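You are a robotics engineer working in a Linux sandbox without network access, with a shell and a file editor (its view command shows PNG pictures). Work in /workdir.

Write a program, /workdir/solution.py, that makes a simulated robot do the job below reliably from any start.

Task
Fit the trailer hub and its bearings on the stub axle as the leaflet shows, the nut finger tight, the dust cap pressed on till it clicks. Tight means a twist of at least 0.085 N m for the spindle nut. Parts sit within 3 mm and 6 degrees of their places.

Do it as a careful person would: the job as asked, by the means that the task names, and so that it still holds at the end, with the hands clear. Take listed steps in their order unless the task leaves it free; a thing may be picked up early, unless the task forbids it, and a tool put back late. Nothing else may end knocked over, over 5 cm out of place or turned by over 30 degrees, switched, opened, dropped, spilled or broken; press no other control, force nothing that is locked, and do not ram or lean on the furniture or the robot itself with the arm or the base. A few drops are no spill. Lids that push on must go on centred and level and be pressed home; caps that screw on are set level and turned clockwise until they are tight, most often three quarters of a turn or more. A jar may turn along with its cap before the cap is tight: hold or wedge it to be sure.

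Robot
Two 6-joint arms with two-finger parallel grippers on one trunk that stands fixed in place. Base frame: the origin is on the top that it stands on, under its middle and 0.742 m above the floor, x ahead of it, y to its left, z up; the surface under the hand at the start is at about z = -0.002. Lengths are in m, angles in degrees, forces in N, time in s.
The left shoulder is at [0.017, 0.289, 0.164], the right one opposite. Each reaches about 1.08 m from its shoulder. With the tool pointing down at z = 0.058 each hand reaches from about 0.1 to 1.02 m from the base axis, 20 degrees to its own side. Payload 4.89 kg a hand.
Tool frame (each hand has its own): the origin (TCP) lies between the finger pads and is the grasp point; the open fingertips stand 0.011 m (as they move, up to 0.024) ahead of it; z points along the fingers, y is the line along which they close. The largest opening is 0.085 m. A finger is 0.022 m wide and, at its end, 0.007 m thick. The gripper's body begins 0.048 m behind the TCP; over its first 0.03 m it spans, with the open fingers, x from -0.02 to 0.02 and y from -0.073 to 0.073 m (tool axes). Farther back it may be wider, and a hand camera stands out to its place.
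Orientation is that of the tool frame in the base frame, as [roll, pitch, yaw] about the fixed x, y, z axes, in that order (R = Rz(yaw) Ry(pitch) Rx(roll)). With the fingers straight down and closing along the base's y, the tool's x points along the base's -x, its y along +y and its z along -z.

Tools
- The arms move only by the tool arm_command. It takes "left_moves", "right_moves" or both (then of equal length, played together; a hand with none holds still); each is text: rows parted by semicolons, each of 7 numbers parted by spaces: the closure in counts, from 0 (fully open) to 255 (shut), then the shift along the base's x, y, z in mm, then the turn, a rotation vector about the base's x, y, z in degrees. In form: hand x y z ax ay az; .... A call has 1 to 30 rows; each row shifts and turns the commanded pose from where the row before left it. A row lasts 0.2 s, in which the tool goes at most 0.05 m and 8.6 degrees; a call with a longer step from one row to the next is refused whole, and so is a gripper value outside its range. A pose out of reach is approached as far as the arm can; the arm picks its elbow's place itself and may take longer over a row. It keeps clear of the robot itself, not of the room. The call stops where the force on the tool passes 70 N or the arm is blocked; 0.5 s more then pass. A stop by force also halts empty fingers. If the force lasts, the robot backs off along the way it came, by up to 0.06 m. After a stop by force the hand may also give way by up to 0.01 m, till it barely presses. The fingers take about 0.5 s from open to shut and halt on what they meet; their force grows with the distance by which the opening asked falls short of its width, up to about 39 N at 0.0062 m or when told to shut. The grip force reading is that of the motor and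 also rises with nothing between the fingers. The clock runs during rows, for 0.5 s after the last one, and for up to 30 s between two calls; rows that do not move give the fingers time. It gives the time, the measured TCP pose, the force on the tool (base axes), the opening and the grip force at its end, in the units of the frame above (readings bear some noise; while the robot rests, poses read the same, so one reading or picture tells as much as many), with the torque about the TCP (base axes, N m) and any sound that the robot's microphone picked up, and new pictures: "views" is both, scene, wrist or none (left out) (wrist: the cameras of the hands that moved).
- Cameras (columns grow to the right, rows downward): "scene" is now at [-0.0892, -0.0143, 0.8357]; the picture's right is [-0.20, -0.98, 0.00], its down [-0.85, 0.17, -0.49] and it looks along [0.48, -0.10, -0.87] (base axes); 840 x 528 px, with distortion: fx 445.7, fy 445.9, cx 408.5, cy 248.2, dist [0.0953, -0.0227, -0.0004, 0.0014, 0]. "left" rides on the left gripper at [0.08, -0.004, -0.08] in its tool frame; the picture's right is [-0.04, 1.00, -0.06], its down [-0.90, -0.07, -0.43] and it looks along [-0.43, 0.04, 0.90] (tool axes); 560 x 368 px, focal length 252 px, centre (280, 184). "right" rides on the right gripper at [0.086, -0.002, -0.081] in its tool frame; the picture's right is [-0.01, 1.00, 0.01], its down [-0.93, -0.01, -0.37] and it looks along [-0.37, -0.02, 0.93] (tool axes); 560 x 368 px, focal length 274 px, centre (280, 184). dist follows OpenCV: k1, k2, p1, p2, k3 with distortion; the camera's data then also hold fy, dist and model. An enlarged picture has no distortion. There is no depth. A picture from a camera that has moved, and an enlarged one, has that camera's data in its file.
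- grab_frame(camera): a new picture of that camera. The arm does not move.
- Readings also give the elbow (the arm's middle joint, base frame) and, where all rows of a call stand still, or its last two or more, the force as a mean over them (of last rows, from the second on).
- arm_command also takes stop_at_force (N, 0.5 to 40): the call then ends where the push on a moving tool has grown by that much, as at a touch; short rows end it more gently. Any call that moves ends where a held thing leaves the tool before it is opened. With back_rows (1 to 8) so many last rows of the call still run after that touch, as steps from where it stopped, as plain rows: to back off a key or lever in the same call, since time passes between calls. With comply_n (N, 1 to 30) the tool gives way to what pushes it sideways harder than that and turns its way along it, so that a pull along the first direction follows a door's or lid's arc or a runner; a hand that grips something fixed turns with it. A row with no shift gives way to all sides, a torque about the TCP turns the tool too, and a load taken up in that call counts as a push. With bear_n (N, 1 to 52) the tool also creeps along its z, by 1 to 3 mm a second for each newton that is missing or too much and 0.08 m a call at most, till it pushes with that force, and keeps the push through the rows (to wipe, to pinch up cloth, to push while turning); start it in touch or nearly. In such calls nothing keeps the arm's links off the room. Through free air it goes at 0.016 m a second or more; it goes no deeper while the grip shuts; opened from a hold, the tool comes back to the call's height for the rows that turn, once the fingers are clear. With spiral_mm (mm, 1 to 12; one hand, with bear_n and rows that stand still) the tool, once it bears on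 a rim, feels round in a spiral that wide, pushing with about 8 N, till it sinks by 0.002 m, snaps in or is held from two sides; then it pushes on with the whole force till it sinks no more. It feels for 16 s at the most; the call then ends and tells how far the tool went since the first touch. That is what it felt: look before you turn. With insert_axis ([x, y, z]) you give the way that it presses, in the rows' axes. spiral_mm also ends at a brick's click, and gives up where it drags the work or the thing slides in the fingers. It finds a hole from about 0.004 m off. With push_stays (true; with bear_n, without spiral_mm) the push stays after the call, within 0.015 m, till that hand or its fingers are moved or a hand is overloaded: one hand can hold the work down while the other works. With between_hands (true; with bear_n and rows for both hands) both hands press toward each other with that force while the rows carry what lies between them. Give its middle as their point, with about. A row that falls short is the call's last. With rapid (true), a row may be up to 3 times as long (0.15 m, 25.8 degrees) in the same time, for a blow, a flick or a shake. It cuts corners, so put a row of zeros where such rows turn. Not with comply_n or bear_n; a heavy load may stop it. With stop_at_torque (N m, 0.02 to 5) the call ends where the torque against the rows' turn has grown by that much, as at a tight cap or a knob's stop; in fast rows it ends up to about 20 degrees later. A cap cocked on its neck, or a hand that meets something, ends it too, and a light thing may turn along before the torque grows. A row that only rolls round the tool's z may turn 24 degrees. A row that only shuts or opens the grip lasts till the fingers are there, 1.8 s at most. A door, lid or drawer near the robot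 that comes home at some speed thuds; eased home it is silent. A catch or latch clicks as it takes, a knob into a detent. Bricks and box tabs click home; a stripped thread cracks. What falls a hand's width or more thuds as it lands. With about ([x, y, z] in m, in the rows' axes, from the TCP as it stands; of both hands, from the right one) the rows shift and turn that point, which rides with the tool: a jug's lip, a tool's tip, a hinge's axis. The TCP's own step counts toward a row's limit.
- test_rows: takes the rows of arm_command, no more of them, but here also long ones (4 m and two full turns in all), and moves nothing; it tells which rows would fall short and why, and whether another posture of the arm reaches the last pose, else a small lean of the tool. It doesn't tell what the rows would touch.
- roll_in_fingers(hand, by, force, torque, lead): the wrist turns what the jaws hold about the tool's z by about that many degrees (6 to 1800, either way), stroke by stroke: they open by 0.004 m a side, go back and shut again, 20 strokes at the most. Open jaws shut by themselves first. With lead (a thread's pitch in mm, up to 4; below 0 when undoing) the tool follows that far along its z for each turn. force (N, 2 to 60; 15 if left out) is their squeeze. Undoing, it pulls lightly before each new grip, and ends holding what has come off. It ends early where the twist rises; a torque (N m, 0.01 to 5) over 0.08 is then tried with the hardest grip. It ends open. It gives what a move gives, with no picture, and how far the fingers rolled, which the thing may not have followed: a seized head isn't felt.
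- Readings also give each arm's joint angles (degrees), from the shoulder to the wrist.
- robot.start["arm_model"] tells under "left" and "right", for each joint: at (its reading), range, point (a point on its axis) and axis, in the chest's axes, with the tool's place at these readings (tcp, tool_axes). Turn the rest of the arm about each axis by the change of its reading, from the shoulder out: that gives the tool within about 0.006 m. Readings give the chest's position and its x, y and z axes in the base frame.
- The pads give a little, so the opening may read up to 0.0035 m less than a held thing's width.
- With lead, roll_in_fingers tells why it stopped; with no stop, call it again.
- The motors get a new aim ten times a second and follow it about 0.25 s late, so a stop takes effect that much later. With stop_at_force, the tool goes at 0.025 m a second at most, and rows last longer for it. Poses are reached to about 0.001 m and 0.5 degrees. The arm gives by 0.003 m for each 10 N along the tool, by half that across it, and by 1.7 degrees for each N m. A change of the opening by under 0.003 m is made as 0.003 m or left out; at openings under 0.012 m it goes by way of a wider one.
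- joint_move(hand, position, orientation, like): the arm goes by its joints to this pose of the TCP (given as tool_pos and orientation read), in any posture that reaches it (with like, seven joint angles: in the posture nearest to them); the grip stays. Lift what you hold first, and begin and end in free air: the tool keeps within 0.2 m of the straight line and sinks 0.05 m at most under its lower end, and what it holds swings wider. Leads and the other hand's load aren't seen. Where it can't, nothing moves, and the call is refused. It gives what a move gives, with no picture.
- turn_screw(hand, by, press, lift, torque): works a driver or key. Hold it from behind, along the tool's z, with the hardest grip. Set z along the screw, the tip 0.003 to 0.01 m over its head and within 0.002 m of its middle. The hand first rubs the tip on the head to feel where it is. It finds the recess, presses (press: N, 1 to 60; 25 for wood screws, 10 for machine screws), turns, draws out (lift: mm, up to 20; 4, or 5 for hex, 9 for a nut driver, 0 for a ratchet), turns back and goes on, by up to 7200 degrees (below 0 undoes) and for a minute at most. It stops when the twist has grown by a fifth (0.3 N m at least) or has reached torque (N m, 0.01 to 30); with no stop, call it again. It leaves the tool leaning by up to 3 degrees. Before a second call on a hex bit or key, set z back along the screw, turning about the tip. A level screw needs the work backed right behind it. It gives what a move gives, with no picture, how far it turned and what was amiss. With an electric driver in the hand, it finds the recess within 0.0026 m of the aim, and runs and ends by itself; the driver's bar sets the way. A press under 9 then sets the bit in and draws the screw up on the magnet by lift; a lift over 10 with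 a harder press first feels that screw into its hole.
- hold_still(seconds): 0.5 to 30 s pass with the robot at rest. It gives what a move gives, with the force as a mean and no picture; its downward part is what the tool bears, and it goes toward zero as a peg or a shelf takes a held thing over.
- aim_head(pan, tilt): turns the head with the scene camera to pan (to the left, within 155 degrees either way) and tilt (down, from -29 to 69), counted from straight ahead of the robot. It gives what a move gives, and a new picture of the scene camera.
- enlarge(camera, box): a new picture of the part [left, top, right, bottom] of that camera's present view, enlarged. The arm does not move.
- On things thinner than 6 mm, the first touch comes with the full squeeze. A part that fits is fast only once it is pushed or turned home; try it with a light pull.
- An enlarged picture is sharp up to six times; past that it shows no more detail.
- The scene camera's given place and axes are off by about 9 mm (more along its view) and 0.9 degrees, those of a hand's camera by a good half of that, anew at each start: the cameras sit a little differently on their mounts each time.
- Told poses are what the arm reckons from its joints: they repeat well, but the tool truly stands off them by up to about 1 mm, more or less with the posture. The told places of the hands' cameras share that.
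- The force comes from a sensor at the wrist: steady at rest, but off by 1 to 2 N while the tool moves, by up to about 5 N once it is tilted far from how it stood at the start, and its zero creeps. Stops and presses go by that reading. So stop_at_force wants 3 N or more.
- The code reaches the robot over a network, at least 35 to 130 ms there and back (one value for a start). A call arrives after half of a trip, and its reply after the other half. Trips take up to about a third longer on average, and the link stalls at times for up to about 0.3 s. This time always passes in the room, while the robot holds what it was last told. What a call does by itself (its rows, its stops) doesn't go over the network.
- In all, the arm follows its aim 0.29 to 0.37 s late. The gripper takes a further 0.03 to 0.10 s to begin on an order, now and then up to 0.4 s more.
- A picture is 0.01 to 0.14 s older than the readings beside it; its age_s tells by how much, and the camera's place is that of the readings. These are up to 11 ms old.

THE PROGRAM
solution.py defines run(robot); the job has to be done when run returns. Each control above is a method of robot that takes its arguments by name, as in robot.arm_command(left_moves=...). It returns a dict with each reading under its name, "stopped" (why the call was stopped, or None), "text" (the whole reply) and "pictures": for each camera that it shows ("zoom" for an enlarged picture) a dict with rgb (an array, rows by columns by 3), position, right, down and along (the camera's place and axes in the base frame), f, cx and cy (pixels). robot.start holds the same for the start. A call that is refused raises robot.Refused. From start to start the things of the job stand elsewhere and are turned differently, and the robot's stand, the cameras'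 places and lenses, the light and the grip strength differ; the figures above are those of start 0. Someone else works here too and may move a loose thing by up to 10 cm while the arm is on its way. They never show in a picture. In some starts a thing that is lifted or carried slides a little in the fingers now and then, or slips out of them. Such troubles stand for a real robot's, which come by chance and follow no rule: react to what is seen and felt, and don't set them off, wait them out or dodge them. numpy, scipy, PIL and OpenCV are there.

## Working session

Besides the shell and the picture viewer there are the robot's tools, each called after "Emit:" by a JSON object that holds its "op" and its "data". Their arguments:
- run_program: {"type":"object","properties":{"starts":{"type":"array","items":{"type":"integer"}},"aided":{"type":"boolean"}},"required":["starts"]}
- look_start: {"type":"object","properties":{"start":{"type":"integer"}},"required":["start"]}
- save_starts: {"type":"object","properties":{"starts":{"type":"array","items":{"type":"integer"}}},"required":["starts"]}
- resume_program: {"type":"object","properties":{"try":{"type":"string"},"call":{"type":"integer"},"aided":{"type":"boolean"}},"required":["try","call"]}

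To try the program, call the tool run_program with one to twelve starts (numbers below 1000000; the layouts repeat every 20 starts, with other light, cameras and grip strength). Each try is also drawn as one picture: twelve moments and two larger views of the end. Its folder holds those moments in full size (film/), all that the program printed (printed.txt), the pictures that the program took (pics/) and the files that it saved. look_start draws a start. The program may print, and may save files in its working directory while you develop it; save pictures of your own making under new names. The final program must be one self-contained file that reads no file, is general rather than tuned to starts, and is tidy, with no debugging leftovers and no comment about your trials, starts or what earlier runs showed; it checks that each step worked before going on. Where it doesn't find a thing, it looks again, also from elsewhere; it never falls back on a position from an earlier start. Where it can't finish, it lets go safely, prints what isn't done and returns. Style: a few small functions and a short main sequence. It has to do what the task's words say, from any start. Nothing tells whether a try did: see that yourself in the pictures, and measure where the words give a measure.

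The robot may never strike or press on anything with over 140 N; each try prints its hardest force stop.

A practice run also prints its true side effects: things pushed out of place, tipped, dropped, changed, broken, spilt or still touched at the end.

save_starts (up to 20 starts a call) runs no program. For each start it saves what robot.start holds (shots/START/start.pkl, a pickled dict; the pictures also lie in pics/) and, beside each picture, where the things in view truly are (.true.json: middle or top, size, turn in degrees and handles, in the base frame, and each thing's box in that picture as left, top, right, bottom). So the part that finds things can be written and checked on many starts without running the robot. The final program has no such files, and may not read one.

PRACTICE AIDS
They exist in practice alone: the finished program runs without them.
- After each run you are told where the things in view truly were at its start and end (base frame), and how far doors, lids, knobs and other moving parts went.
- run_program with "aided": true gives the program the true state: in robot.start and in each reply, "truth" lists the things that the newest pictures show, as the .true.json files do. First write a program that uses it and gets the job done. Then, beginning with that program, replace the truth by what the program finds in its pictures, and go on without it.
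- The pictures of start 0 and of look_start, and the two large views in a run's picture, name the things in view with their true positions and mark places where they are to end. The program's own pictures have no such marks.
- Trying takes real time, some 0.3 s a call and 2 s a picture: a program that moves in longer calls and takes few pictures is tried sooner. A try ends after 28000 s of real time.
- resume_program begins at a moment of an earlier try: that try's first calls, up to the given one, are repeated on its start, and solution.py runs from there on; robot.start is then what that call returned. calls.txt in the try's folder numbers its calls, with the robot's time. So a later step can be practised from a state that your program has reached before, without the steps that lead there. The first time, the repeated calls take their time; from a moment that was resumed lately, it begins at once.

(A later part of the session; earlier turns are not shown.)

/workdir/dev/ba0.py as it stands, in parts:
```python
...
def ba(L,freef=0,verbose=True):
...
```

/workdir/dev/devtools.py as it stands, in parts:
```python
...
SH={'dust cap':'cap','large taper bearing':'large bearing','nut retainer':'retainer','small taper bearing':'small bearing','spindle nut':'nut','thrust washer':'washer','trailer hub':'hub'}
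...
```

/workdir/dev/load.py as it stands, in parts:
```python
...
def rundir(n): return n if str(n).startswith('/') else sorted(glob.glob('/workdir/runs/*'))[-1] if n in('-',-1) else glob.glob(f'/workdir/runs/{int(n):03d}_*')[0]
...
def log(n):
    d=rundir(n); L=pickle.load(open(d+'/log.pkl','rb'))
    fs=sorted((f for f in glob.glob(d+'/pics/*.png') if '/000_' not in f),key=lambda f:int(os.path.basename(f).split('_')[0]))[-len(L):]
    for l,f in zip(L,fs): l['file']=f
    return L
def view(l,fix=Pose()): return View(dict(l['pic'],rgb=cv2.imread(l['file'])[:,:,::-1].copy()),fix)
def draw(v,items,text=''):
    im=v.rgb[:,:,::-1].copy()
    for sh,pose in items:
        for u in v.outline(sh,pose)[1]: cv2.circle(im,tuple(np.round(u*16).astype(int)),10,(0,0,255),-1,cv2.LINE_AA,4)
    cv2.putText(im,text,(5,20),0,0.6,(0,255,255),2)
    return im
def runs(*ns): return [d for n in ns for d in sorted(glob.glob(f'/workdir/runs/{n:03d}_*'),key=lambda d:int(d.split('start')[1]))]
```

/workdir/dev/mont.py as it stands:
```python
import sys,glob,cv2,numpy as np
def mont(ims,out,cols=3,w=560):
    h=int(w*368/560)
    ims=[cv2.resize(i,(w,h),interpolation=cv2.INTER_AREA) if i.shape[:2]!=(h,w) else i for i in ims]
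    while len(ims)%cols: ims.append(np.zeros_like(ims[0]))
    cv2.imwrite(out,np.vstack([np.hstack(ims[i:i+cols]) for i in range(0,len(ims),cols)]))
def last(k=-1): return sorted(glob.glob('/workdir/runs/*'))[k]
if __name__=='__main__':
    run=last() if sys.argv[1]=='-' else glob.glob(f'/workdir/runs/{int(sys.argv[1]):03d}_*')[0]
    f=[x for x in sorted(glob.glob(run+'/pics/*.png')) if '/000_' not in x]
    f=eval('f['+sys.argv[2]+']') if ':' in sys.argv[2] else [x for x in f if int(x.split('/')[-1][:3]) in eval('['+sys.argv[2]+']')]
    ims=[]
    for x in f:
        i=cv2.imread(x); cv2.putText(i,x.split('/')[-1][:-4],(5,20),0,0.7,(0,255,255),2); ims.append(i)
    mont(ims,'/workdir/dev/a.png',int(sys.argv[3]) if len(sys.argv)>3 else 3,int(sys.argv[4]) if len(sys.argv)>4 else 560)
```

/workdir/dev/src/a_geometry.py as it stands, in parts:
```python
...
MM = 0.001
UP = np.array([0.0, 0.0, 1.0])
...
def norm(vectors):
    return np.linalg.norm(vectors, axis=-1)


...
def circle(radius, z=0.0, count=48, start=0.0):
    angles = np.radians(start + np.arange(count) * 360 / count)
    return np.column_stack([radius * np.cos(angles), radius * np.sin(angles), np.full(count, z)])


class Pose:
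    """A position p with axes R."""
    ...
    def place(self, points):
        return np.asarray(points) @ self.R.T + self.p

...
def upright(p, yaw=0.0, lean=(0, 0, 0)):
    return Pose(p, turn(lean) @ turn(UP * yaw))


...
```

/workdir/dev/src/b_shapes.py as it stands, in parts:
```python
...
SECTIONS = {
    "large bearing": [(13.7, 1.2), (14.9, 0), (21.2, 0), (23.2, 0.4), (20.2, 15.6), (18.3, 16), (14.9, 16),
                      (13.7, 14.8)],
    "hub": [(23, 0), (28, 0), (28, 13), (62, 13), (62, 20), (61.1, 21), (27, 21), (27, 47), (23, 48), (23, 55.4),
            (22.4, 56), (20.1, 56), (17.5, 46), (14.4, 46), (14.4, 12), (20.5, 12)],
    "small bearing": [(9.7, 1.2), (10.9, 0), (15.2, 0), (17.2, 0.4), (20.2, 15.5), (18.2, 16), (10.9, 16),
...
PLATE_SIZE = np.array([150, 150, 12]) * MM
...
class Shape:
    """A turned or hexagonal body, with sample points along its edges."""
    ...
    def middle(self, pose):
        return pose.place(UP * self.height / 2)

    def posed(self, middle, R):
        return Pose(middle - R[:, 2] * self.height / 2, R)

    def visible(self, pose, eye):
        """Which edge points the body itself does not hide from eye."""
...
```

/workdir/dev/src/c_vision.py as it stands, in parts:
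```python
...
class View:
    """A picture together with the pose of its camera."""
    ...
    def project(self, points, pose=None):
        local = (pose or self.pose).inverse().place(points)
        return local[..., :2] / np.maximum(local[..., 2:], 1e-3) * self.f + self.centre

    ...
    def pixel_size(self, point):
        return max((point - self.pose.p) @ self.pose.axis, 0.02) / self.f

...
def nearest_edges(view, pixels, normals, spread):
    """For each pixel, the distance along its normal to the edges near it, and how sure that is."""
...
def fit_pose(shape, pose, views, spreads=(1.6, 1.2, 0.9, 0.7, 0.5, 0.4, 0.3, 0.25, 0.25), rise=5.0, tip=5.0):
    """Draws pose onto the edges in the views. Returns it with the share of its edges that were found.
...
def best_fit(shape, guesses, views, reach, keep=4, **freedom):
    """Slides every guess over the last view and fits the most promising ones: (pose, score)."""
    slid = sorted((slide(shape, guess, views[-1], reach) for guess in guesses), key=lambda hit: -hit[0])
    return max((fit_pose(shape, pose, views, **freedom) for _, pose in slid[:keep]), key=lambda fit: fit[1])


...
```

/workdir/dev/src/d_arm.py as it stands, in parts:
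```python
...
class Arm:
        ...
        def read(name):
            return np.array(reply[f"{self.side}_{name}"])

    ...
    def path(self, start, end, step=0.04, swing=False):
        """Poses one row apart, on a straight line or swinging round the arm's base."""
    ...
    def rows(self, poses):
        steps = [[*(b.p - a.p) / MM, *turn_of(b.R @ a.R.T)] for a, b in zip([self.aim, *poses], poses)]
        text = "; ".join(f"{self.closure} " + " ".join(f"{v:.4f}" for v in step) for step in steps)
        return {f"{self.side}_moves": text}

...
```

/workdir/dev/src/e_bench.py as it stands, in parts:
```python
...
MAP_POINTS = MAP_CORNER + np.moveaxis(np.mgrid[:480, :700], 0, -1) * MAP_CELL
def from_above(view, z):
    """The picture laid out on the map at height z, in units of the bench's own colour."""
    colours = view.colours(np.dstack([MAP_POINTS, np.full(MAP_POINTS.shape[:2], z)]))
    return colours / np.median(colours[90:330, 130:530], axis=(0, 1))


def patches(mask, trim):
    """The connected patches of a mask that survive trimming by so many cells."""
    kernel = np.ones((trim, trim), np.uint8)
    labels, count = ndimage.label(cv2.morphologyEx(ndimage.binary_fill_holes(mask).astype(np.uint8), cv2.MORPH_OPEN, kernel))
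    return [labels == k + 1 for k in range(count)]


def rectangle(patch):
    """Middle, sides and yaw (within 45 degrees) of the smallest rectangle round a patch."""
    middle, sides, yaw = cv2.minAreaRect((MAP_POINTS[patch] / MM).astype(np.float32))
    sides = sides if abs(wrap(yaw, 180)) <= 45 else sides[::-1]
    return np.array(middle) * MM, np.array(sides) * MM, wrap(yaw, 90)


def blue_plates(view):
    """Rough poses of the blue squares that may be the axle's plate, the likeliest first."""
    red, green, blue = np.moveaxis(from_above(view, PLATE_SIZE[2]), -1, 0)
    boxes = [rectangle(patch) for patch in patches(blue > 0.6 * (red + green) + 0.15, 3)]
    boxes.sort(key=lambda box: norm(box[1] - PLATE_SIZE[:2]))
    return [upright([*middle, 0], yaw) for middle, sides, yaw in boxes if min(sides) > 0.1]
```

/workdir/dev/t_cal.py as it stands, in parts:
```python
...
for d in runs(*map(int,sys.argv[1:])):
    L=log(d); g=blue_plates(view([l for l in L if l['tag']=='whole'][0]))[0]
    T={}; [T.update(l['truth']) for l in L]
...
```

Emit:
{"op": "run_program", "data": {"starts": [41,47,49,52,54,55,56,57,59,63], "aided": true}}

```text
start 41: the program ran to its end; ended at 191 s after 105 calls; force stops 0; side effects: none; picture: runs/011_start41/film.png
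truly, at the start (base frame, m): large taper bearing middle [0.514, 0.048, 0.006], turned 83.0 degrees; trailer hub middle [0.298, 0.356, 0.026], turned 43.0 degrees; small taper bearing middle [0.54, -0.026, 0.006], turned -19.0 degrees; thrust washer middle [0.387, -0.149, 0.008], turned -70.0 degrees; nut retainer middle [0.161, -0.209, 0.006], turned 85.0 degrees; spindle nut middle [0.358, -0.062, 0.011], turned -177.0 degrees; dust cap middle [0.517, 0.185, 0.021], turned 60.0 degrees; leaflet middle [0.701, -0.045, 0.126], turned -95.0 degrees
truly, at the end (base frame, m): large taper bearing middle [0.514, 0.048, 0.006], turned 83.0 degrees; trailer hub middle [0.298, 0.356, 0.026], turned 43.0 degrees; small taper bearing middle [0.54, -0.026, 0.006], turned -19.0 degrees; thrust washer middle [0.387, -0.149, 0.008], turned -70.0 degrees; nut retainer middle [0.161, -0.209, 0.006], turned 85.0 degrees; spindle nut middle [0.358, -0.062, 0.011], turned -177.0 degrees; dust cap middle [0.578, 0.181, 0.021], turned 58.0 degrees
left over []

start 47: the program ran to its end; ended at 177 s after 105 calls; force stops 0; side effects: none; picture: runs/011_start47/film.png
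truly, at the start (base frame, m): large taper bearing middle [0.392, -0.147, 0.006], turned -126.0 degrees; trailer hub middle [0.248, 0.255, 0.027], turned -103.0 degrees; small taper bearing middle [0.118, 0.061, 0.006], turned 169.0 degrees; thrust washer middle [0.206, -0.11, 0.018], turned -91.0 degrees; spindle nut middle [0.418, 0.042, 0.005], turned -113.0 degrees; dust cap middle [0.375, 0.161, 0.022], turned 14.0 degrees; leaflet middle [0.57, 0.051, 0.14], turned -91.0 degrees
truly, at the end (base frame, m): large taper bearing middle [0.392, -0.147, 0.006], turned -126.0 degrees; trailer hub middle [0.248, 0.255, 0.027], turned -103.0 degrees; small taper bearing middle [0.118, 0.061, 0.006], turned 169.0 degrees; thrust washer middle [0.206, -0.11, 0.018], turned -91.0 degrees; nut retainer middle [0.074, -0.276, 0.006], turned -45.0 degrees; spindle nut middle [0.418, 0.042, 0.005], turned -113.0 degrees; dust cap middle [0.375, 0.161, 0.022], turned 14.0 degrees
left over []

start 49: the program ran to its end; ended at 101 s after 121 calls; force stops 0; side effects: none; picture: runs/011_start49/film.png
truly, at the start (base frame, m): large taper bearing middle [0.399, 0.085, 0.007], turned 53.0 degrees; trailer hub middle [0.005, 0.218, 0.029], turned 45.0 degrees; small taper bearing middle [0.398, -0.008, 0.007], turned -7.0 degrees; thrust washer middle [0.232, -0.075, 0.018], turned -85.0 degrees; nut retainer middle [0.208, -0.022, 0.012], turned 165.0 degrees; spindle nut middle [0.292, -0.134, 0.013], turned -41.0 degrees; dust cap middle [0.365, 0.258, 0.023], turned -63.0 degrees; leaflet middle [0.589, 0.197, 0.132], turned -94.0 degrees
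truly, at the end (base frame, m): large taper bearing middle [0.399, 0.085, 0.007], turned 53.0 degrees; trailer hub middle [0.005, 0.218, 0.029], turned 45.0 degrees; small taper bearing middle [0.398, -0.008, 0.007], turned -7.0 degrees; thrust washer middle [0.232, -0.075, 0.018], turned -85.0 degrees; nut retainer middle [0.208, -0.022, 0.012], turned 165.0 degrees; spindle nut middle [0.292, -0.134, 0.013], turned -41.0 degrees; dust cap middle [0.365, 0.258, 0.023], turned -63.0 degrees
short left 0
short left -90
short left -30
short left 30
short left 90
short left 0
short right 0
short right -90
short right -30
short right 30
short right 90
short right 0
left over ['cap', 'large bearing', 'retainer', 'small bearing', 'nut', 'washer', 'hub']

start 52: the program ran to its end; ended at 95 s after 126 calls; force stops 0; side effects: none; picture: runs/011_start52/film.png
truly, at the start (base frame, m): large taper bearing middle [0.361, -0.091, 0.007], turned 43.0 degrees; trailer hub middle [0.358, 0.224, 0.02], turned -105.0 degrees; small taper bearing middle [0.188, -0.02, -0.001], turned 134.0 degrees; thrust washer middle [0.302, -0.087, 0.011], turned -94.0 degrees; nut retainer middle [0.377, -0.203, 0.007], turned 91.0 degrees; spindle nut middle [0.201, 0.089, -0.002], turned 153.0 degrees; dust cap middle [0.476, 0.012, 0.015], turned -136.0 degrees; leaflet middle [0.702, 0.108, 0.114], turned -83.0 degrees
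truly, at the end (base frame, m): large taper bearing middle [0.361, -0.091, 0.007], turned 43.0 degrees; trailer hub middle [0.358, 0.224, 0.02], turned -105.0 degrees; small taper bearing middle [0.188, -0.02, -0.001], turned 134.0 degrees; thrust washer middle [0.302, -0.087, 0.011], turned -94.0 degrees; nut retainer middle [0.377, -0.203, 0.007], turned 91.0 degrees; spindle nut middle [0.201, 0.089, -0.002], turned 153.0 degrees; dust cap middle [0.476, 0.012, 0.015], turned -136.0 degrees
short left 0
short left -90
short left -30
short left 30
short left 90
short left 0
short right 0
short right -90
short right -30
short right 30
short right 90
short right 0
left over ['cap', 'large bearing', 'retainer', 'small bearing', 'nut', 'washer', 'hub']

start 54: the program ran to its end; ended at 169 s after 104 calls; force stops 0; side effects: none; picture: runs/011_start54/film.png
truly, at the start (base frame, m): large taper bearing middle [0.447, -0.123, 0.015], turned 8.0 degrees; trailer hub middle [0.51, 0.014, 0.027], turned -151.0 degrees; small taper bearing middle [0.256, -0.048, 0.007], turned 155.0 degrees; thrust washer middle [0.364, -0.165, 0.009], turned -98.0 degrees; nut retainer middle [0.165, -0.051, 0.007], turned -9.0 degrees; spindle nut middle [0.178, -0.201, 0.005], turned -91.0 degrees; dust cap middle [0.486, 0.153, 0.023], turned 55.0 degrees; leaflet middle [0.715, -0.025, 0.131], turned -88.0 degrees
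truly, at the end (base frame, m): large taper bearing middle [0.447, -0.123, 0.015], turned 8.0 degrees; trailer hub middle [0.51, 0.014, 0.027], turned -151.0 degrees; small taper bearing middle [0.256, -0.048, 0.007], turned 155.0 degrees; thrust washer middle [0.364, -0.165, 0.009], turned -98.0 degrees; nut retainer middle [0.165, -0.051, 0.007], turned -9.0 degrees; spindle nut middle [0.178, -0.201, 0.005], turned -91.0 degrees; dust cap middle [0.486, 0.153, 0.023], turned 55.0 degrees
left over []

start 55: the program ran to its end; ended at 176 s after 104 calls; force stops 0; side effects: none; picture: runs/011_start55/film.png
truly, at the start (base frame, m): large taper bearing middle [0.138, 0.095, 0.006], turned 147.0 degrees; trailer hub middle [0.303, 0.389, 0.025], turned 61.0 degrees; small taper bearing middle [0.273, -0.115, 0.014], turned 83.0 degrees; thrust washer middle [0.317, -0.044, 0.008], turned -120.0 degrees; nut retainer middle [0.287, 0.021, 0.011], turned -10.0 degrees; spindle nut middle [0.109, -0.089, 0.005], turned -49.0 degrees; dust cap middle [0.249, 0.261, 0.02], turned -49.0 degrees; leaflet middle [0.595, 0.127, 0.124], turned -99.0 degrees; axle seal box middle [0.637, 0.578, 0.017], turned -32.0 degrees; white grease can middle [0.584, 0.793, 0.098], turned -75.0 degrees
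truly, at the end (base frame, m): large taper bearing middle [0.138, 0.095, 0.006], turned 147.0 degrees; trailer hub middle [0.303, 0.389, 0.025], turned 61.0 degrees; small taper bearing middle [0.273, -0.115, 0.014], turned 83.0 degrees; thrust washer middle [0.317, -0.044, 0.008], turned -120.0 degrees; nut retainer middle [0.287, 0.021, 0.011], turned -10.0 degrees; spindle nut middle [0.109, -0.089, 0.005], turned -49.0 degrees; dust cap middle [0.249, 0.261, 0.02], turned -49.0 degrees
left over []

start 56: the program ran to its end; ended at 173 s after 104 calls; force stops 0; side effects: none; picture: runs/011_start56/film.png
truly, at the start (base frame, m): large taper bearing middle [0.355, -0.271, 0.009], turned -101.0 degrees; trailer hub middle [0.478, 0.034, 0.021], turned 9.0 degrees; small taper bearing middle [0.449, -0.201, 0.006], turned -160.0 degrees; thrust washer middle [0.342, -0.12, 0.008], turned -80.0 degrees; nut retainer middle [0.128, -0.107, 0.001], turned -133.0 degrees; spindle nut middle [0.205, -0.008, -0.001], turned 74.0 degrees; dust cap middle [0.504, 0.316, 0.016], turned -2.0 degrees; leaflet middle [0.709, 0.057, 0.131], turned -86.0 degrees
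truly, at the end (base frame, m): large taper bearing middle [0.355, -0.271, 0.009], turned -101.0 degrees; trailer hub middle [0.478, 0.034, 0.021], turned 9.0 degrees; small taper bearing middle [0.449, -0.201, 0.006], turned -160.0 degrees; thrust washer middle [0.342, -0.12, 0.008], turned -80.0 degrees; nut retainer middle [0.128, -0.107, 0.001], turned -133.0 degrees; spindle nut middle [0.205, -0.008, -0.001], turned 74.0 degrees; dust cap middle [0.504, 0.316, 0.016], turned -2.0 degrees
short left 90
left over []

start 57: the program ran to its end; ended at 96 s after 115 calls; force stops 0; side effects: none; picture: runs/011_start57/film.png
truly, at the start (base frame, m): large taper bearing middle [0.111, 0.125, 0.008], turned 151.0 degrees; trailer hub middle [0.441, 0.499, 0.029], turned 17.0 degrees; small taper bearing middle [0.197, 0.083, 0.008], turned -108.0 degrees; thrust washer middle [0.296, 0.031, 0.02], turned -84.0 degrees; nut retainer middle [0.265, -0.144, 0.012], turned -108.0 degrees; spindle nut middle [0.382, 0.022, 0.015], turned -120.0 degrees; dust cap middle [0.194, 0.24, 0.024], turned -152.0 degrees; leaflet middle [0.612, 0.198, 0.13], turned -79.0 degrees
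truly, at the end (base frame, m): large taper bearing middle [0.111, 0.125, 0.008], turned 151.0 degrees; trailer hub middle [0.44, 0.499, 0.029], turned 17.0 degrees; small taper bearing middle [0.197, 0.083, 0.008], turned -108.0 degrees; thrust washer middle [0.296, 0.031, 0.02], turned -84.0 degrees; nut retainer middle [0.265, -0.144, 0.012], turned -108.0 degrees; spindle nut middle [0.382, 0.022, 0.015], turned -120.0 degrees; dust cap middle [0.194, 0.24, 0.024], turned -152.0 degrees
short left 0
short left -90
short left -30
short left 30
short left 90
short left 0
short right 0
short right -90
short right -30
short right 30
short right 90
short right 0
left over ['cap', 'large bearing', 'retainer', 'small bearing', 'nut', 'washer', 'hub']

start 59: the program ran to its end; ended at 162 s after 104 calls; force stops 0; side effects: none; picture: runs/011_start59/film.png
truly, at the start (base frame, m): large taper bearing middle [0.354, -0.147, 0.005], turned 83.0 degrees; trailer hub middle [0.357, 0.146, 0.024], turned 72.0 degrees; small taper bearing middle [0.257, -0.068, 0.005], turned -77.0 degrees; thrust washer middle [0.394, -0.267, 0.007], turned -101.0 degrees; nut retainer middle [0.504, -0.226, 0.005], turned 112.0 degrees; spindle nut middle [0.514, -0.158, 0.003], turned 145.0 degrees; dust cap middle [0.569, -0.064, 0.019], turned 92.0 degrees; leaflet middle [0.734, 0.0, 0.13], turned -97.0 degrees
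truly, at the end (base frame, m): large taper bearing middle [0.354, -0.147, 0.005], turned 83.0 degrees; trailer hub middle [0.357, 0.146, 0.024], turned 72.0 degrees; small taper bearing middle [0.257, -0.068, 0.005], turned -77.0 degrees; thrust washer middle [0.394, -0.267, 0.007], turned -101.0 degrees; nut retainer middle [0.504, -0.226, 0.005], turned 112.0 degrees; spindle nut middle [0.514, -0.158, 0.003], turned 145.0 degrees; dust cap middle [0.569, -0.064, 0.019], turned 92.0 degrees
short left 90
left over []

start 63: the program ran to its end; ended at 177 s after 105 calls; force stops 0; side effects: none; picture: runs/011_start63/film.png
truly, at the start (base frame, m): large taper bearing middle [0.291, 0.142, 0.002], turned 143.0 degrees; trailer hub middle [0.166, 0.261, 0.023], turned -66.0 degrees; small taper bearing middle [0.226, -0.151, 0.002], turned 71.0 degrees; thrust washer middle [0.299, -0.197, 0.014], turned -86.0 degrees; nut retainer middle [0.495, -0.321, 0.002], turned 160.0 degrees; spindle nut middle [0.196, 0.026, 0.001], turned 20.0 degrees; dust cap middle [0.434, 0.152, 0.018], turned 21.0 degrees; leaflet middle [0.67, -0.053, 0.117], turned -92.0 degrees; axle seal box middle [0.681, 0.426, 0.013], turned -107.0 degrees
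truly, at the end (base frame, m): large taper bearing middle [0.291, 0.142, 0.002], turned 143.0 degrees; trailer hub middle [0.166, 0.261, 0.023], turned -66.0 degrees; small taper bearing middle [0.226, -0.151, 0.002], turned 71.0 degrees; thrust washer middle [0.299, -0.197, 0.014], turned -86.0 degrees; nut retainer middle [0.495, -0.321, 0.002], turned 160.0 degrees; spindle nut middle [0.196, 0.026, 0.001], turned 20.0 degrees; dust cap middle [0.434, 0.152, 0.018], turned 21.0 degrees
left over []
```

```bash
cd /workdir/dev; python3 t_cal.py 11
```

```text
/011_start41 true s 0.992 z -2.0
   [6.7 0.4 3. ] [-0.31  0.19 -0.38] [374.5  67.4  -2.7] 1.3 0.998 rms 0.20 n 47 0.44 0.9s
   [-5.3  1.1  2.6] [ 0.33 -0.34  0.21] [374.2  67.5  -1.3] 1.0 0.9975 rms 0.12 n 43 0.49 0.9s
   [ 0.6 -0.3  2.2] [ 0.18  0.7  -0.32] [0.51] rms 0.15
/011_start47 true s 1.024 z -2.0
   [ 1.6  1.1 -1.2] [0.43 0.16 0.07] [248.1  69.1  -2.3] -0.7 1.0285 rms 0.25 n 49 0.45 0.9s
   [2.3 3.9 4.5] [ 0.5  -0.31  0.19] [247.8  69.2  -1.6] -1.0 1.0281 rms 0.12 n 48 0.47 0.9s
   [-10.5  -4.3  -3.6] [-0.27  0.33  0.57] [0.49] rms 0.04
/011_start49 true s 1.081 z -2.0Traceback (most recent call last):
  File "/workdir/dev/t_cal.py", line 21, in <module>
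    fix,ax,s=adjust([view(l) for l in L if l['tag']=='axle' and l['camera']==side],g,1,False); C[side]=(fix,ax,s)
             ~~~~~~^^^^^^^^^^^^^^^^^^^^^^^^^^^^^^^^^^^^^^^^^^^^^^^^^^^^^^^^^^^^^^^^^^^^^^^^^^
  File "<string>", line 495, in adjust
  File "<string>", line 489, in axle_marks
load.Trouble: the stub axle was not recognised
```

```bash
cd /workdir/dev; python3 -c "
from load import *
for d in runs(11)[2:4]+runs(11)[7:8]:
    L=log(d); print([(b.p[:2].round(2).tolist()) for b in blue_plates(view([l for l in L if l['tag']=='whole'][0]))])
"
python3 - <<'EOF'
s=open('src/e_bench.py').read()
a=s.index("def blue_plates")
s=s[:a]+'''def blue_plates(view):
    """Rough poses of the blue squares with something in their middle, the likeliest first."""
    red, green, blue = np.moveaxis(from_above(view, PLATE_SIZE[2]), -1, 0)
    mask = blue > 0.6 * (red + green) + 0.15
    boxes = [rectangle(patch) for patch in patches(mask, 3)]
    boxes.sort(key=lambda box: norm(box[1] - PLATE_SIZE[:2]))
    return [upright([*middle, 0], yaw) for middle, sides, yaw in boxes
            if min(sides) > 0.1 and mask[norm(MAP_POINTS - middle) < 0.04].mean() < 0.8]


'''
open('src/e_bench.py','w').write(s)
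s=open('t_cal.py').read()
s=s.replace("    L=log(d);","    if 'short right' in open(d+'/printed.txt').read(): continue\n    L=log(d);")
open('t_cal.py','w').write(s)
EOF
python3 -c "
from load import *
for d in runs(10,11):
    L=log(d); print([(b.p[:2].round(2).tolist()) for b in blue_plates(view([l for l in L if l['tag']=='whole'][0]))],end=' ')
"; echo
python3 t_cal.py 11 | tail -20
cat >> load.py <<'EOF'
def cal(d):
    C=pickle.load(open(d+'/cal.pkl','rb'))
    return {k:(Pose(v[0],v[1]),Pose(v[2],v[3]),v[4]) for k,v in C.items()}
EOF
cat > t_part.py <<'EOF'
from load import *
ims=[];rows={}
rng=np.random.default_rng(0)
for d in runs(*map(int,sys.argv[1:])):
    if not os.path.exists(d+'/cal.pkl'): continue
    L=log(d); C=cal(d)
    for n in SH.values():
        ls=[l for l in L if l['tag']==n]
        if not ls or n not in ls[-1]['truth']: continue
        fix,ax,s=C[ls[0]['camera']]; sh=Shape(n,s); V=[view(l,fix) for l in ls]; t=ls[-1]['truth'][n]
        c=np.array(t['centre']); t0=time.time()
        c0=c+rng.normal(size=3)*0.002
        leans=[(0,0,0)]+list(circle(18,0,8))
        G=[sh.posed(c0,upright(c0,y,l).R) for l in leans for y in ((0,15,30,45) if n=='nut' else (0,))]
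        p,sc=best_fit(sh,G,V[-1:],0.012)
        p2,sc2=fit_pose(sh,p,V)
        rows.setdefault(n,[]).append(f"{d[-3:]} {((sh.middle(p)-c)/MM).round(1)} t{p.tilt:.1f} {sc:.2f} | {((sh.middle(p2)-sh.middle(p))/MM).round(1)} t{p2.tilt:.1f}/{t['tilt']} {sc2:.2f} {time.time()-t0:.2f}s")
        ims.append(draw(V[-1],[(sh,p)],'%.2f'%sc))
for n,r in rows.items(): print(n); print('\n'.join(r))
mont(ims[-14:-7]+ims[2:4],'a.png')
EOF
python3 t_part.py 11
```

```text
[[0.12, -0.54], [0.25, 0.11], [0.09, 0.54], [0.73, 0.64]]
[[0.1, -0.54], [0.33, 0.08], [0.09, 0.53]]
[[0.1, -0.53], [0.31, 0.23], [0.1, 0.58]]
[[0.39, 0.08]] [[0.34, 0.01], [0.74, 0.61]] [[0.33, 0.15]] [[0.34, 0.1]] [[0.33, 0.09], [0.73, 0.54]] [[0.22, 0.08], [0.75, -0.42]] [[0.37, 0.08]] [[0.25, 0.06], [0.77, -0.42]] [[0.25, 0.11]] [[0.33, 0.08]] [[0.37, 0.06]] [[0.28, 0.14], [0.77, 0.59]] [[0.34, 0.05]] [[0.31, 0.23]] [[0.35, -0.05]] [[0.33, -0.01]] 
/011_start54 true s 1.016 z -1.0
   [  3.8  -2.4 -12.3] [-0.29  0.34  0.21] [369.3  43.5  -2.4] -2.1 1.0237 rms 0.13 n 44 0.42 0.9s
   [-0.9 -0.4 -3.6] [ 0.24 -0.38  0.06] [369.6  42.5  -2.4] -2.0 1.0239 rms 0.17 n 45 0.3 0.9s
   [ 2.2 -1.8 -8.6] [-0.35  1.    0.07] [0.53] rms 0.14
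/011_start55 true s 0.952 z -2.0
   [ 3.7 -0.3  2.9] [-0.26  0.03 -0.24] [269.3 144.   -1.8] 5.0 0.9524 rms 0.26 n 50 0.42 0.9s
   [-1.7 -4.4  7.9] [ 0.42  0.3  -0.37] [269.2 144.3  -1.6] 5.0 0.9493 rms 0.20 n 48 0.39 0.9s
   [ 0.6  2.3 12.1] [-0.56 -0.24  0.1 ] [0.51] rms 0.13
/011_start56 true s 0.992 z -7.0
   [-2.9  1.  -0.1] [-0.51  0.12 -0.22] [344.7  54.6  -8.6] 2.6 0.9902 rms 0.15 n 45 0.46 0.9s
   [-2.3  2.6 -4.3] [ 0.08  0.3  -0.07] [344.8  54.   -7.2] 2.3 0.99 rms 0.10 n 48 0.44 0.9s
   [-0.2  3.9 -5.6] [-0.01 -0.3  -0.96] [0.47] rms 0.08
/011_start59 true s 0.960 z -3.0
   [ 0.5  0.4 -3.5] [ 0.29  0.13 -0.3 ] [374.2 -49.4  -3.9] -2.1 0.9657 rms 0.12 n 45 0.43 0.9s
   [5.6 6.5 3.9] [-0.28  0.42 -0.56] [373.6 -51.1  -2.9] -2.0 0.9591 rms 0.28 n 47 0.44 0.9s
   [-6.3  1.4 -3.6] [ 1.16  0.21 -0.08] [0.48] rms 0.12
/011_start63 true s 1.024 z -6.0
   [-1.5  1.6 -3.7] [ 0.2  0.3 -0.2] [326.9 -15.   -5.1] 3.6 1.0264 rms 0.16 n 48 0.44 0.9s
   [-1.3 -3.8 -8.4] [ 0.06 -0.04  0.15] [327.5 -15.3  -6.4] 3.8 1.0257 rms 0.16 n 46 0.49 0.9s
   [-4.3 -5.5 -8.8] [-0.72  0.4  -0.39] [0.5] rms 0.08
cap
t41 [-3.3  0.9  4.6] t1.1 0.56 | [ 0.  0. -0.] t1.1/0 0.29 0.06s
t47 [0.3 0.4 0.1] t0.5 0.61 | [ 0.1  0.1 -0.2] t0.5/0 0.57 0.06s
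t54 [-1.4 -0.2 -0.9] t0.6 0.47 | [-0.2  0.1  0.2] t0.8/0 0.47 0.06s
t55 [0.1 0.7 0.6] t0.2 0.51 | [-0.1  0.2 -0.4] t0.3/0 0.48 0.06s
t56 [ 0.1 -0.3 -2.5] t0.9 0.52 | [-0.1 -0.   0.4] t0.8/0 0.49 0.06s
t59 [-0.1 -0.3  0.7] t0.5 0.61 | [ 0.   0.1 -0.2] t0.6/0 0.56 0.06s
t63 [-0.  -0.   0.7] t0.6 0.48 | [-0.2 -0.1  0.3] t0.5/0 0.43 0.06s
large bearing
t41 [-0.   0.6 -0.5] t0.4 0.80 | [-0.2  0.   0.2] t0.2/0 0.73 0.07s
t47 [ 1.   0.6 -0.1] t0.1 0.87 | [-0.3  0.1  0.5] t0.2/0 0.82 0.07s
t54 [-0.4 -0.6 -1. ] t0.0 0.78 | [-0.2  0.1  0.3] t0.2/0 0.72 0.07s
t55 [ 0.3  0.1 -0. ] t0.2 0.78 | [-0.3  0.1  0.4] t0.0/0 0.73 0.07s
t56 [-0.   0.2 -2. ] t0.1 0.81 | [ 0.1 -0.  -0.2] t0.2/0 0.77 0.08s
t59 [-0.2 -0.  -0.7] t0.1 0.78 | [-0.2 -0.   0.2] t0.1/0 0.74 0.07s
t63 [ 0.3 -0.8  0.7] t0.1 0.78 | [-0.5  0.1  0.6] t0.2/0 0.69 0.07s
retainer
t41 [ 1.   0.3 -5.7] t2.6 0.48 | [-0.5  0.5  0.9] t1.5/0 0.42 0.07s
t47 [ 0.6 -1.3 -5.5] t1.7 0.45 | [-0.2  0.2  0.6] t1.1/0 0.44 0.07s
t54 [ 1.  -1.  -6.1] t0.1 0.45 | [-0.8  0.6  1.2] t1.4/0 0.39 0.06s
t55 [ 1.  -1.6 -4.1] t19.0 0.49 | [-0.6  0.2  0.8] t18.4/18 0.39 0.07s
t56 [ 1.4 -0.5 -7.2] t1.8 0.47 | [-0.6  0.5  1.2] t1.8/0 0.43 0.07s
t59 [ 0.5 -0.6 -5.8] t1.6 0.47 | [-0.7 -0.3  1. ] t1.1/0 0.41 0.07s
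t63 [ 2.3 -0.9 -6.4] t2.7 0.46 | [-0.9 -0.3  1.4] t0.8/0 0.44 0.06s
small bearing
t41 [-0.4  0.8 -0.2] t0.2 0.81 | [ 0.3  0.1 -0.5] t0.8/0 0.64 0.07s
t47 [-0.  -0.5  0. ] t0.1 0.86 | [-0.1  0.1  0.2] t0.0/0 0.84 0.07s
t54 [-1.1 -0.1 -0.8] t0.0 0.82 | [ 0.2 -0.1 -0.4] t0.3/0 0.75 0.07s
t55 [0.1 0.7 0.2] t0.1 0.79 | [-0.2  0.1  0.4] t0.3/0 0.75 0.07s
t56 [ 0.5 -0.1 -1.7] t20.3 0.85 | [ 0.3  0.  -0.5] t20.1/20 0.78 0.07s
t59 [-0.4 -0.4 -0.4] t0.1 0.83 | [ 0.4 -0.1 -0.8] t0.7/0 0.67 0.07s
t63 [-0.2 -1.1  1.1] t0.1 0.80 | [ 0.4 -0.2 -0.6] t0.6/0 0.75 0.07s
nut
t41 [-0.7  0.6 -0.9] t25.2 0.66 | [ 0.   0.1 -0.1] t24.9/25 0.60 0.07s
t47 [ 0.4  0.1 -0.2] t0.2 0.66 | [-0.1  0.   0.3] t0.1/0 0.65 0.07s
t54 [-0.6  0.4 -0. ] t0.3 0.69 | [ 0.3 -0.4 -0.6] t0.5/0 0.67 0.07s
t55 [0.6 0.3 0.2] t0.1 0.60 | [-0.2  0.   0.3] t0.3/0 0.59 0.07s
t56 [-0.4  0.6 -0.6] t0.1 0.73 | [ 0.6 -0.3 -0.9] t0.3/0 0.67 0.07s
t59 [-0.5  0.4  0.7] t0.1 0.70 | [-0.1  0.2  0. ] t0.3/0 0.60 0.07s
t63 [-0.5 -0.4  1. ] t0.0 0.69 | [-0.1  0.1  0.1] t0.1/0 0.68 0.07s
washer
t41 [ 0.3  0.4 -1. ] t0.7 0.79 | [ 0.5 -0.2 -0.9] t1.7/0 0.70 0.05s
t47 [ 0.1 -0.3 -0.1] t0.2 0.70 | [-0. -0.  0.] t0.2/0 0.68 0.05s
t54 [-0.  -0.3 -1.5] t0.5 0.74 | [-0.3  0.3  0.6] t0.2/0 0.65 0.05s
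t55 [-0.   0.7 -0. ] t0.6 0.72 | [-0.3  0.2  0.5] t0.2/0 0.66 0.05s
t56 [ 0.4  0.4 -2. ] t16.3 0.79 | [-0.3  0.1  0.6] t16.6/17 0.77 0.05s
t59 [-0.3  0.6 -0.4] t0.4 0.79 | [-0.2  0.1  0.3] t0.1/0 0.73 0.05s
t63 [ 0.2 -0.5  0.4] t0.1 0.69 | [-0.1  0.   0.1] t0.1/0 0.67 0.05s
hub
t41 [-1.6  0.7  0.7] t0.3 0.52 | [-0. -0. -0.] t0.3/0 0.54 0.10s
t47 [-0.1 -0.5  0.6] t0.4 0.55 | [-0.1  0.1 -0.1] t0.4/0 0.56 0.11s
t54 [-1.2 -0.1 -0.8] t0.2 0.53 | [-0.1  0.1 -0. ] t0.2/0 0.55 0.10s
t55 [-0.4  0.5 -0.1] t0.3 0.49 | [-0.  -0.2  0. ] t0.4/0 0.53 0.10s
t56 [ 0.3 -0.  -2.3] t0.3 0.57 | [ 0.1  0.1 -0.1] t0.3/0 0.57 0.10s
t59 [ 0.2 -0.  -0.3] t0.4 0.53 | [-0.3  0.   0.1] t0.4/0 0.51 0.10s
t63 [ 1.1 -0.6 -1.1] t0.1 0.54 | [ 0.  -0.1  0.1] t0.1/0 0.55 0.10s
```

View /workdir/dev/a.png

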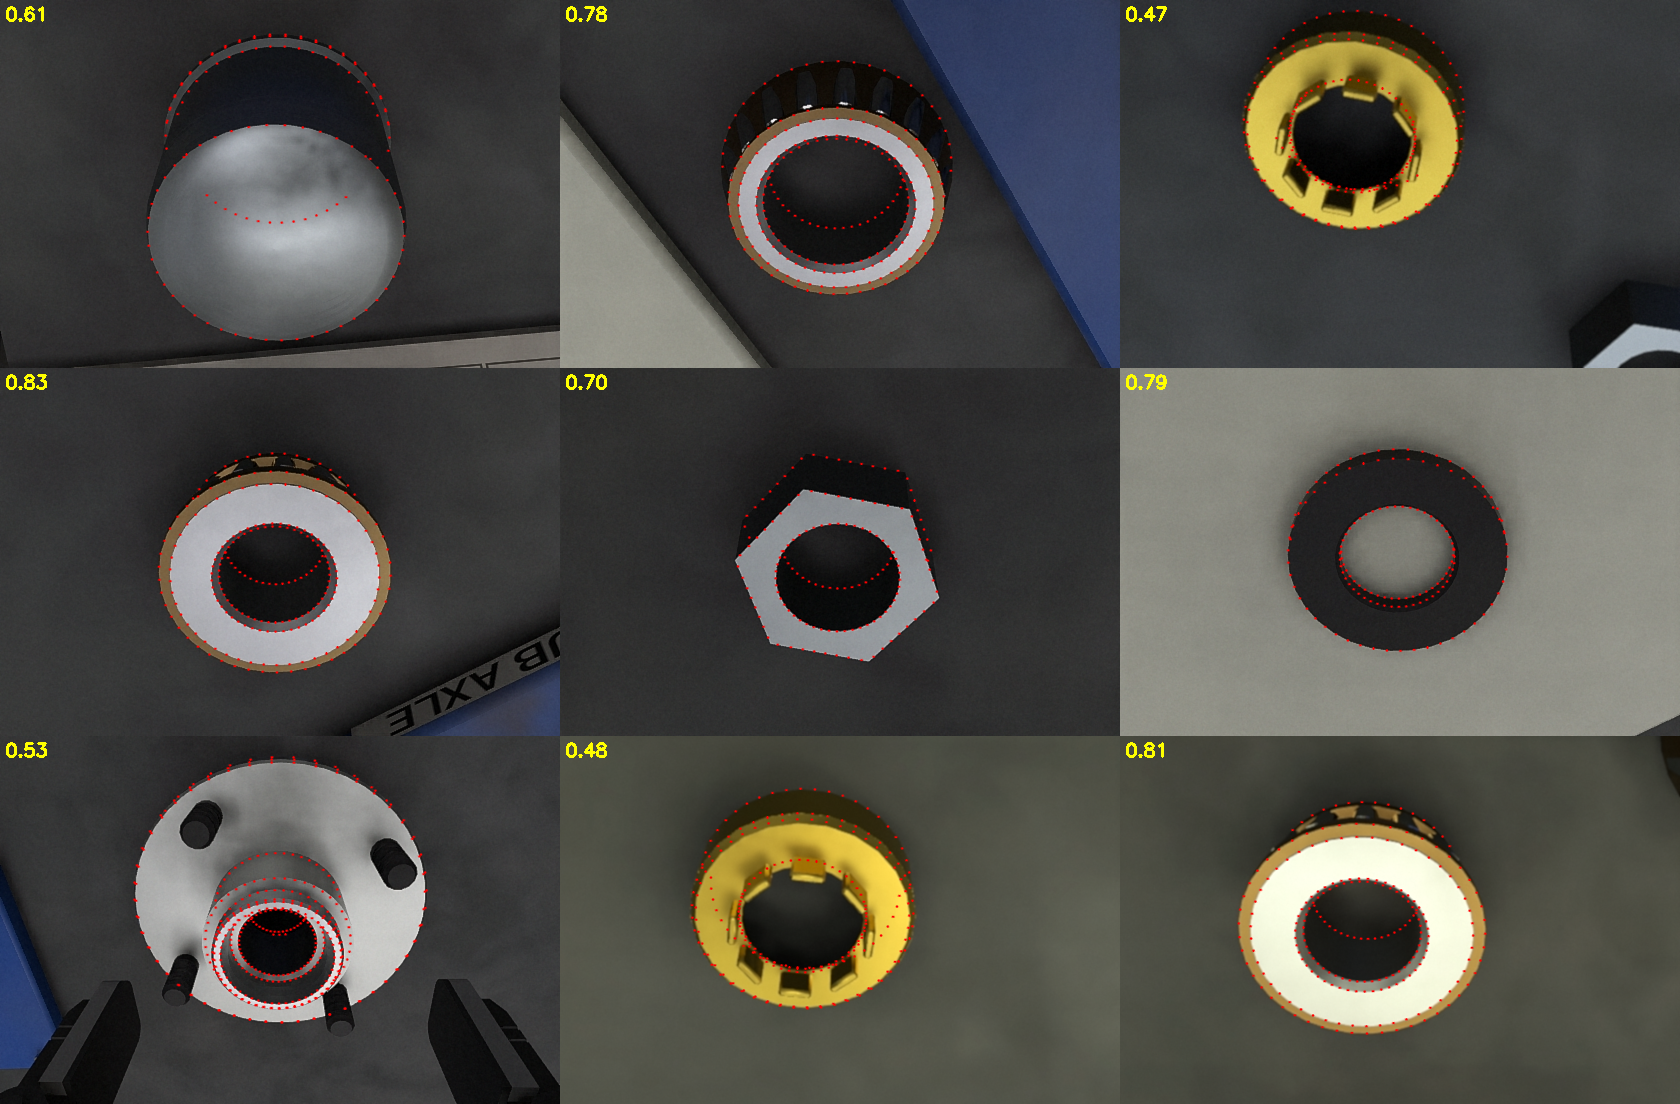

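```bash
cd /workdir/dev; cat > t_prof2.py <<'EOF'
from load import *
import load
from ba0 import ba
L=pickle.load(open(rundir(8)+'/log.pkl','rb'))
x,X=ba(L,verbose=False)
fix=Pose(x[:3],Rotation.from_rotvec(x[3:6]).as_matrix())
SECTIONS['retainer']=[(16.2, 0), (17.8, 0), (17.8, 10.2), (16.8, 11.3), (9.7, 11.3), (9.7, 10), (16.2, 10)]
SECTIONS['washer']=[(9.7, 0.7), (18.5, 0), (18.5, 4), (10.4,4),(9.7, 3.3)]
init={'hub':(371.7,230.8,-2.2),'cap':(515.8,173.6,-2.2),'large':(484.7,90.5,-2.2),'small':(494,0,-2.2),'nut':(508,-246,-2),'washer':(281.7,-139.7,16),'retainer':(207.4,-330.2,-2),'spindle':(338.8,35.7,-2)}
full={'large':'large bearing','small':'small bearing','spindle':'axle'}
ims=[]
for k,c in init.items():
    n=full.get(k,k); V=[View(l['pic'],fix) for l in L if l['tag']==k]; pose=Pose(np.array(c)*MM)
    if n=='nut': pose=upright(pose.p,-145)
    if n=='axle': pose=upright(pose.p,-5.6)
    for it,sp in enumerate([0.7,0.5,0.4,0.3,0.25,0.2,0.2]):
        sh=Shape(n); pose,sc=fit_pose(sh,pose,V,(sp,sp),rise=0.001,tip=0.001)
        sec=[];cnt=[]
        for j,(r,z) in enumerate(SECTIONS[n]):
            A=[];b=[];W=[]
            if r>0:
              jj=sum(1 for q in SECTIONS[n][:j] if q[0]>0); idx=np.arange(48*jj,48*jj+48)
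              for v in V:
                vis=sh.visible(pose,v.pose.p)[idx]; P=sh.points[idx][vis]
                if len(P)<3: continue
                u=v.project(pose.place(P)); t=v.project(pose.place(P+0.01*sh.tangents[idx][vis]))-u; nn=t[:,::-1]*[1,-1]/norm(t)[:,None]
                o,w=nearest_edges(v,u,nn,max(0.9,sp*MM/v.pixel_size(pose.p)))
                dr=((v.project(pose.place(P*[1+1/r,1+1/r,1]))-u)*nn).sum(1); dz=((v.project(pose.place(P+UP*MM))-u)*nn).sum(1)
                A.append(np.c_[dr,dz]); b.append(o); W.append(w)
            if A:
                A=np.vstack(A);b=np.concatenate(b);W=np.concatenate(W)
                d=np.linalg.solve(A.T*W@A+np.eye(2)*30,A.T*W@b); r+=d[0]; z+=d[1]; cnt.append(f'{W.mean():.2f}/{len(W)}')
            else: cnt.append('-')
            sec.append((r,z))
        SECTIONS[n]=sec
    print(n,(pose.p/MM).round(2),round(sc,2),' '.join(f'({r:.2f},{z:.2f}){c}' for (r,z),c in zip(sec,cnt)))
    if n in('hub','retainer','axle'): ims+=[draw(v,[(Shape(n),pose)]) for v in (V[1],V[-1])]
mont(ims[::2]+ims[1::2],'a.png')
EOF
python3 t_prof2.py
```

```text
hub [371.77 230.77  -2.2 ] 0.73 (23.00,0.00)- (28.00,0.00)- (28.00,13.00)- (61.90,13.05)0.31/43 (61.34,19.51)0.72/122 (61.06,21.21)0.81/184 (27.92,21.03)0.73/61 (27.82,47.62)0.37/176 (23.35,47.99)0.78/99 (22.44,56.04)0.80/192 (22.44,56.05)0.80/192 (20.08,56.11)0.84/192 (17.56,45.32)0.82/142 (14.68,45.10)0.91/166 (15.58,12.43)0.32/88 (20.50,12.00)-
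cap [515.8  173.64  -2.2 ] 0.57 (0.00,44.00)- (23.00,42.00)- (23.40,-0.08)0.07/91 (26.56,-0.18)0.55/50 (27.09,2.66)0.68/90 (25.54,4.20)0.73/64 (24.50,43.58)0.63/192 (0.00,46.00)-
large bearing [484.68  90.43  -2.2 ] 0.64 (13.83,1.22)0.37/84 (14.90,0.00)- (21.20,0.00)- (23.30,0.86)0.56/125 (20.24,15.75)0.63/192 (18.26,16.12)0.70/192 (14.89,16.13)0.70/192 (13.72,14.77)0.67/176
small bearing [494.03   0.03  -2.2 ] 0.77 (9.91,0.93)0.34/75 (10.90,0.00)- (15.20,0.00)- (17.06,0.10)0.63/51 (20.22,15.32)0.79/192 (18.22,15.96)0.84/192 (10.93,15.99)0.83/192 (9.71,14.70)0.81/177
nut [ 508.03 -245.98   -2.  ] 0.31 (9.24,0.01)0.40/71 (13.44,-0.74)0.06/110 (13.18,13.04)0.04/192 (9.24,13.33)0.67/192
washer [ 281.7  -139.69   16.  ] 0.76 (9.94,-0.04)0.59/98 (18.37,-0.16)0.89/66 (18.46,3.94)0.83/192 (10.42,4.04)0.78/192 (9.73,3.23)0.69/180
retainer [ 207.9  -330.99   -2.  ] 0.54 (15.82,-0.83)0.19/98 (17.92,0.48)0.73/73 (17.81,9.17)0.51/168 (16.94,10.91)0.66/192 (9.65,10.90)0.53/192 (9.66,10.90)0.53/192 (16.20,10.00)-
axle [338.9  35.6  -2. ] 0.48 (0.00,12.00)- (41.76,12.12)0.16/149 (41.80,20.00)0.51/381 (17.00,22.03)0.01/64 (17.00,37.00)- (23.41,36.95)0.55/170 (23.45,42.58)0.61/361 (19.97,43.90)0.73/343 (17.05,44.96)0.79/313 (13.43,44.82)0.55/185 (13.45,62.00)0.27/250 (9.45,88.00)0.08/204 (8.96,130.61)0.42/369 (6.86,134.74)0.68/432 (0.00,135.00)-
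```

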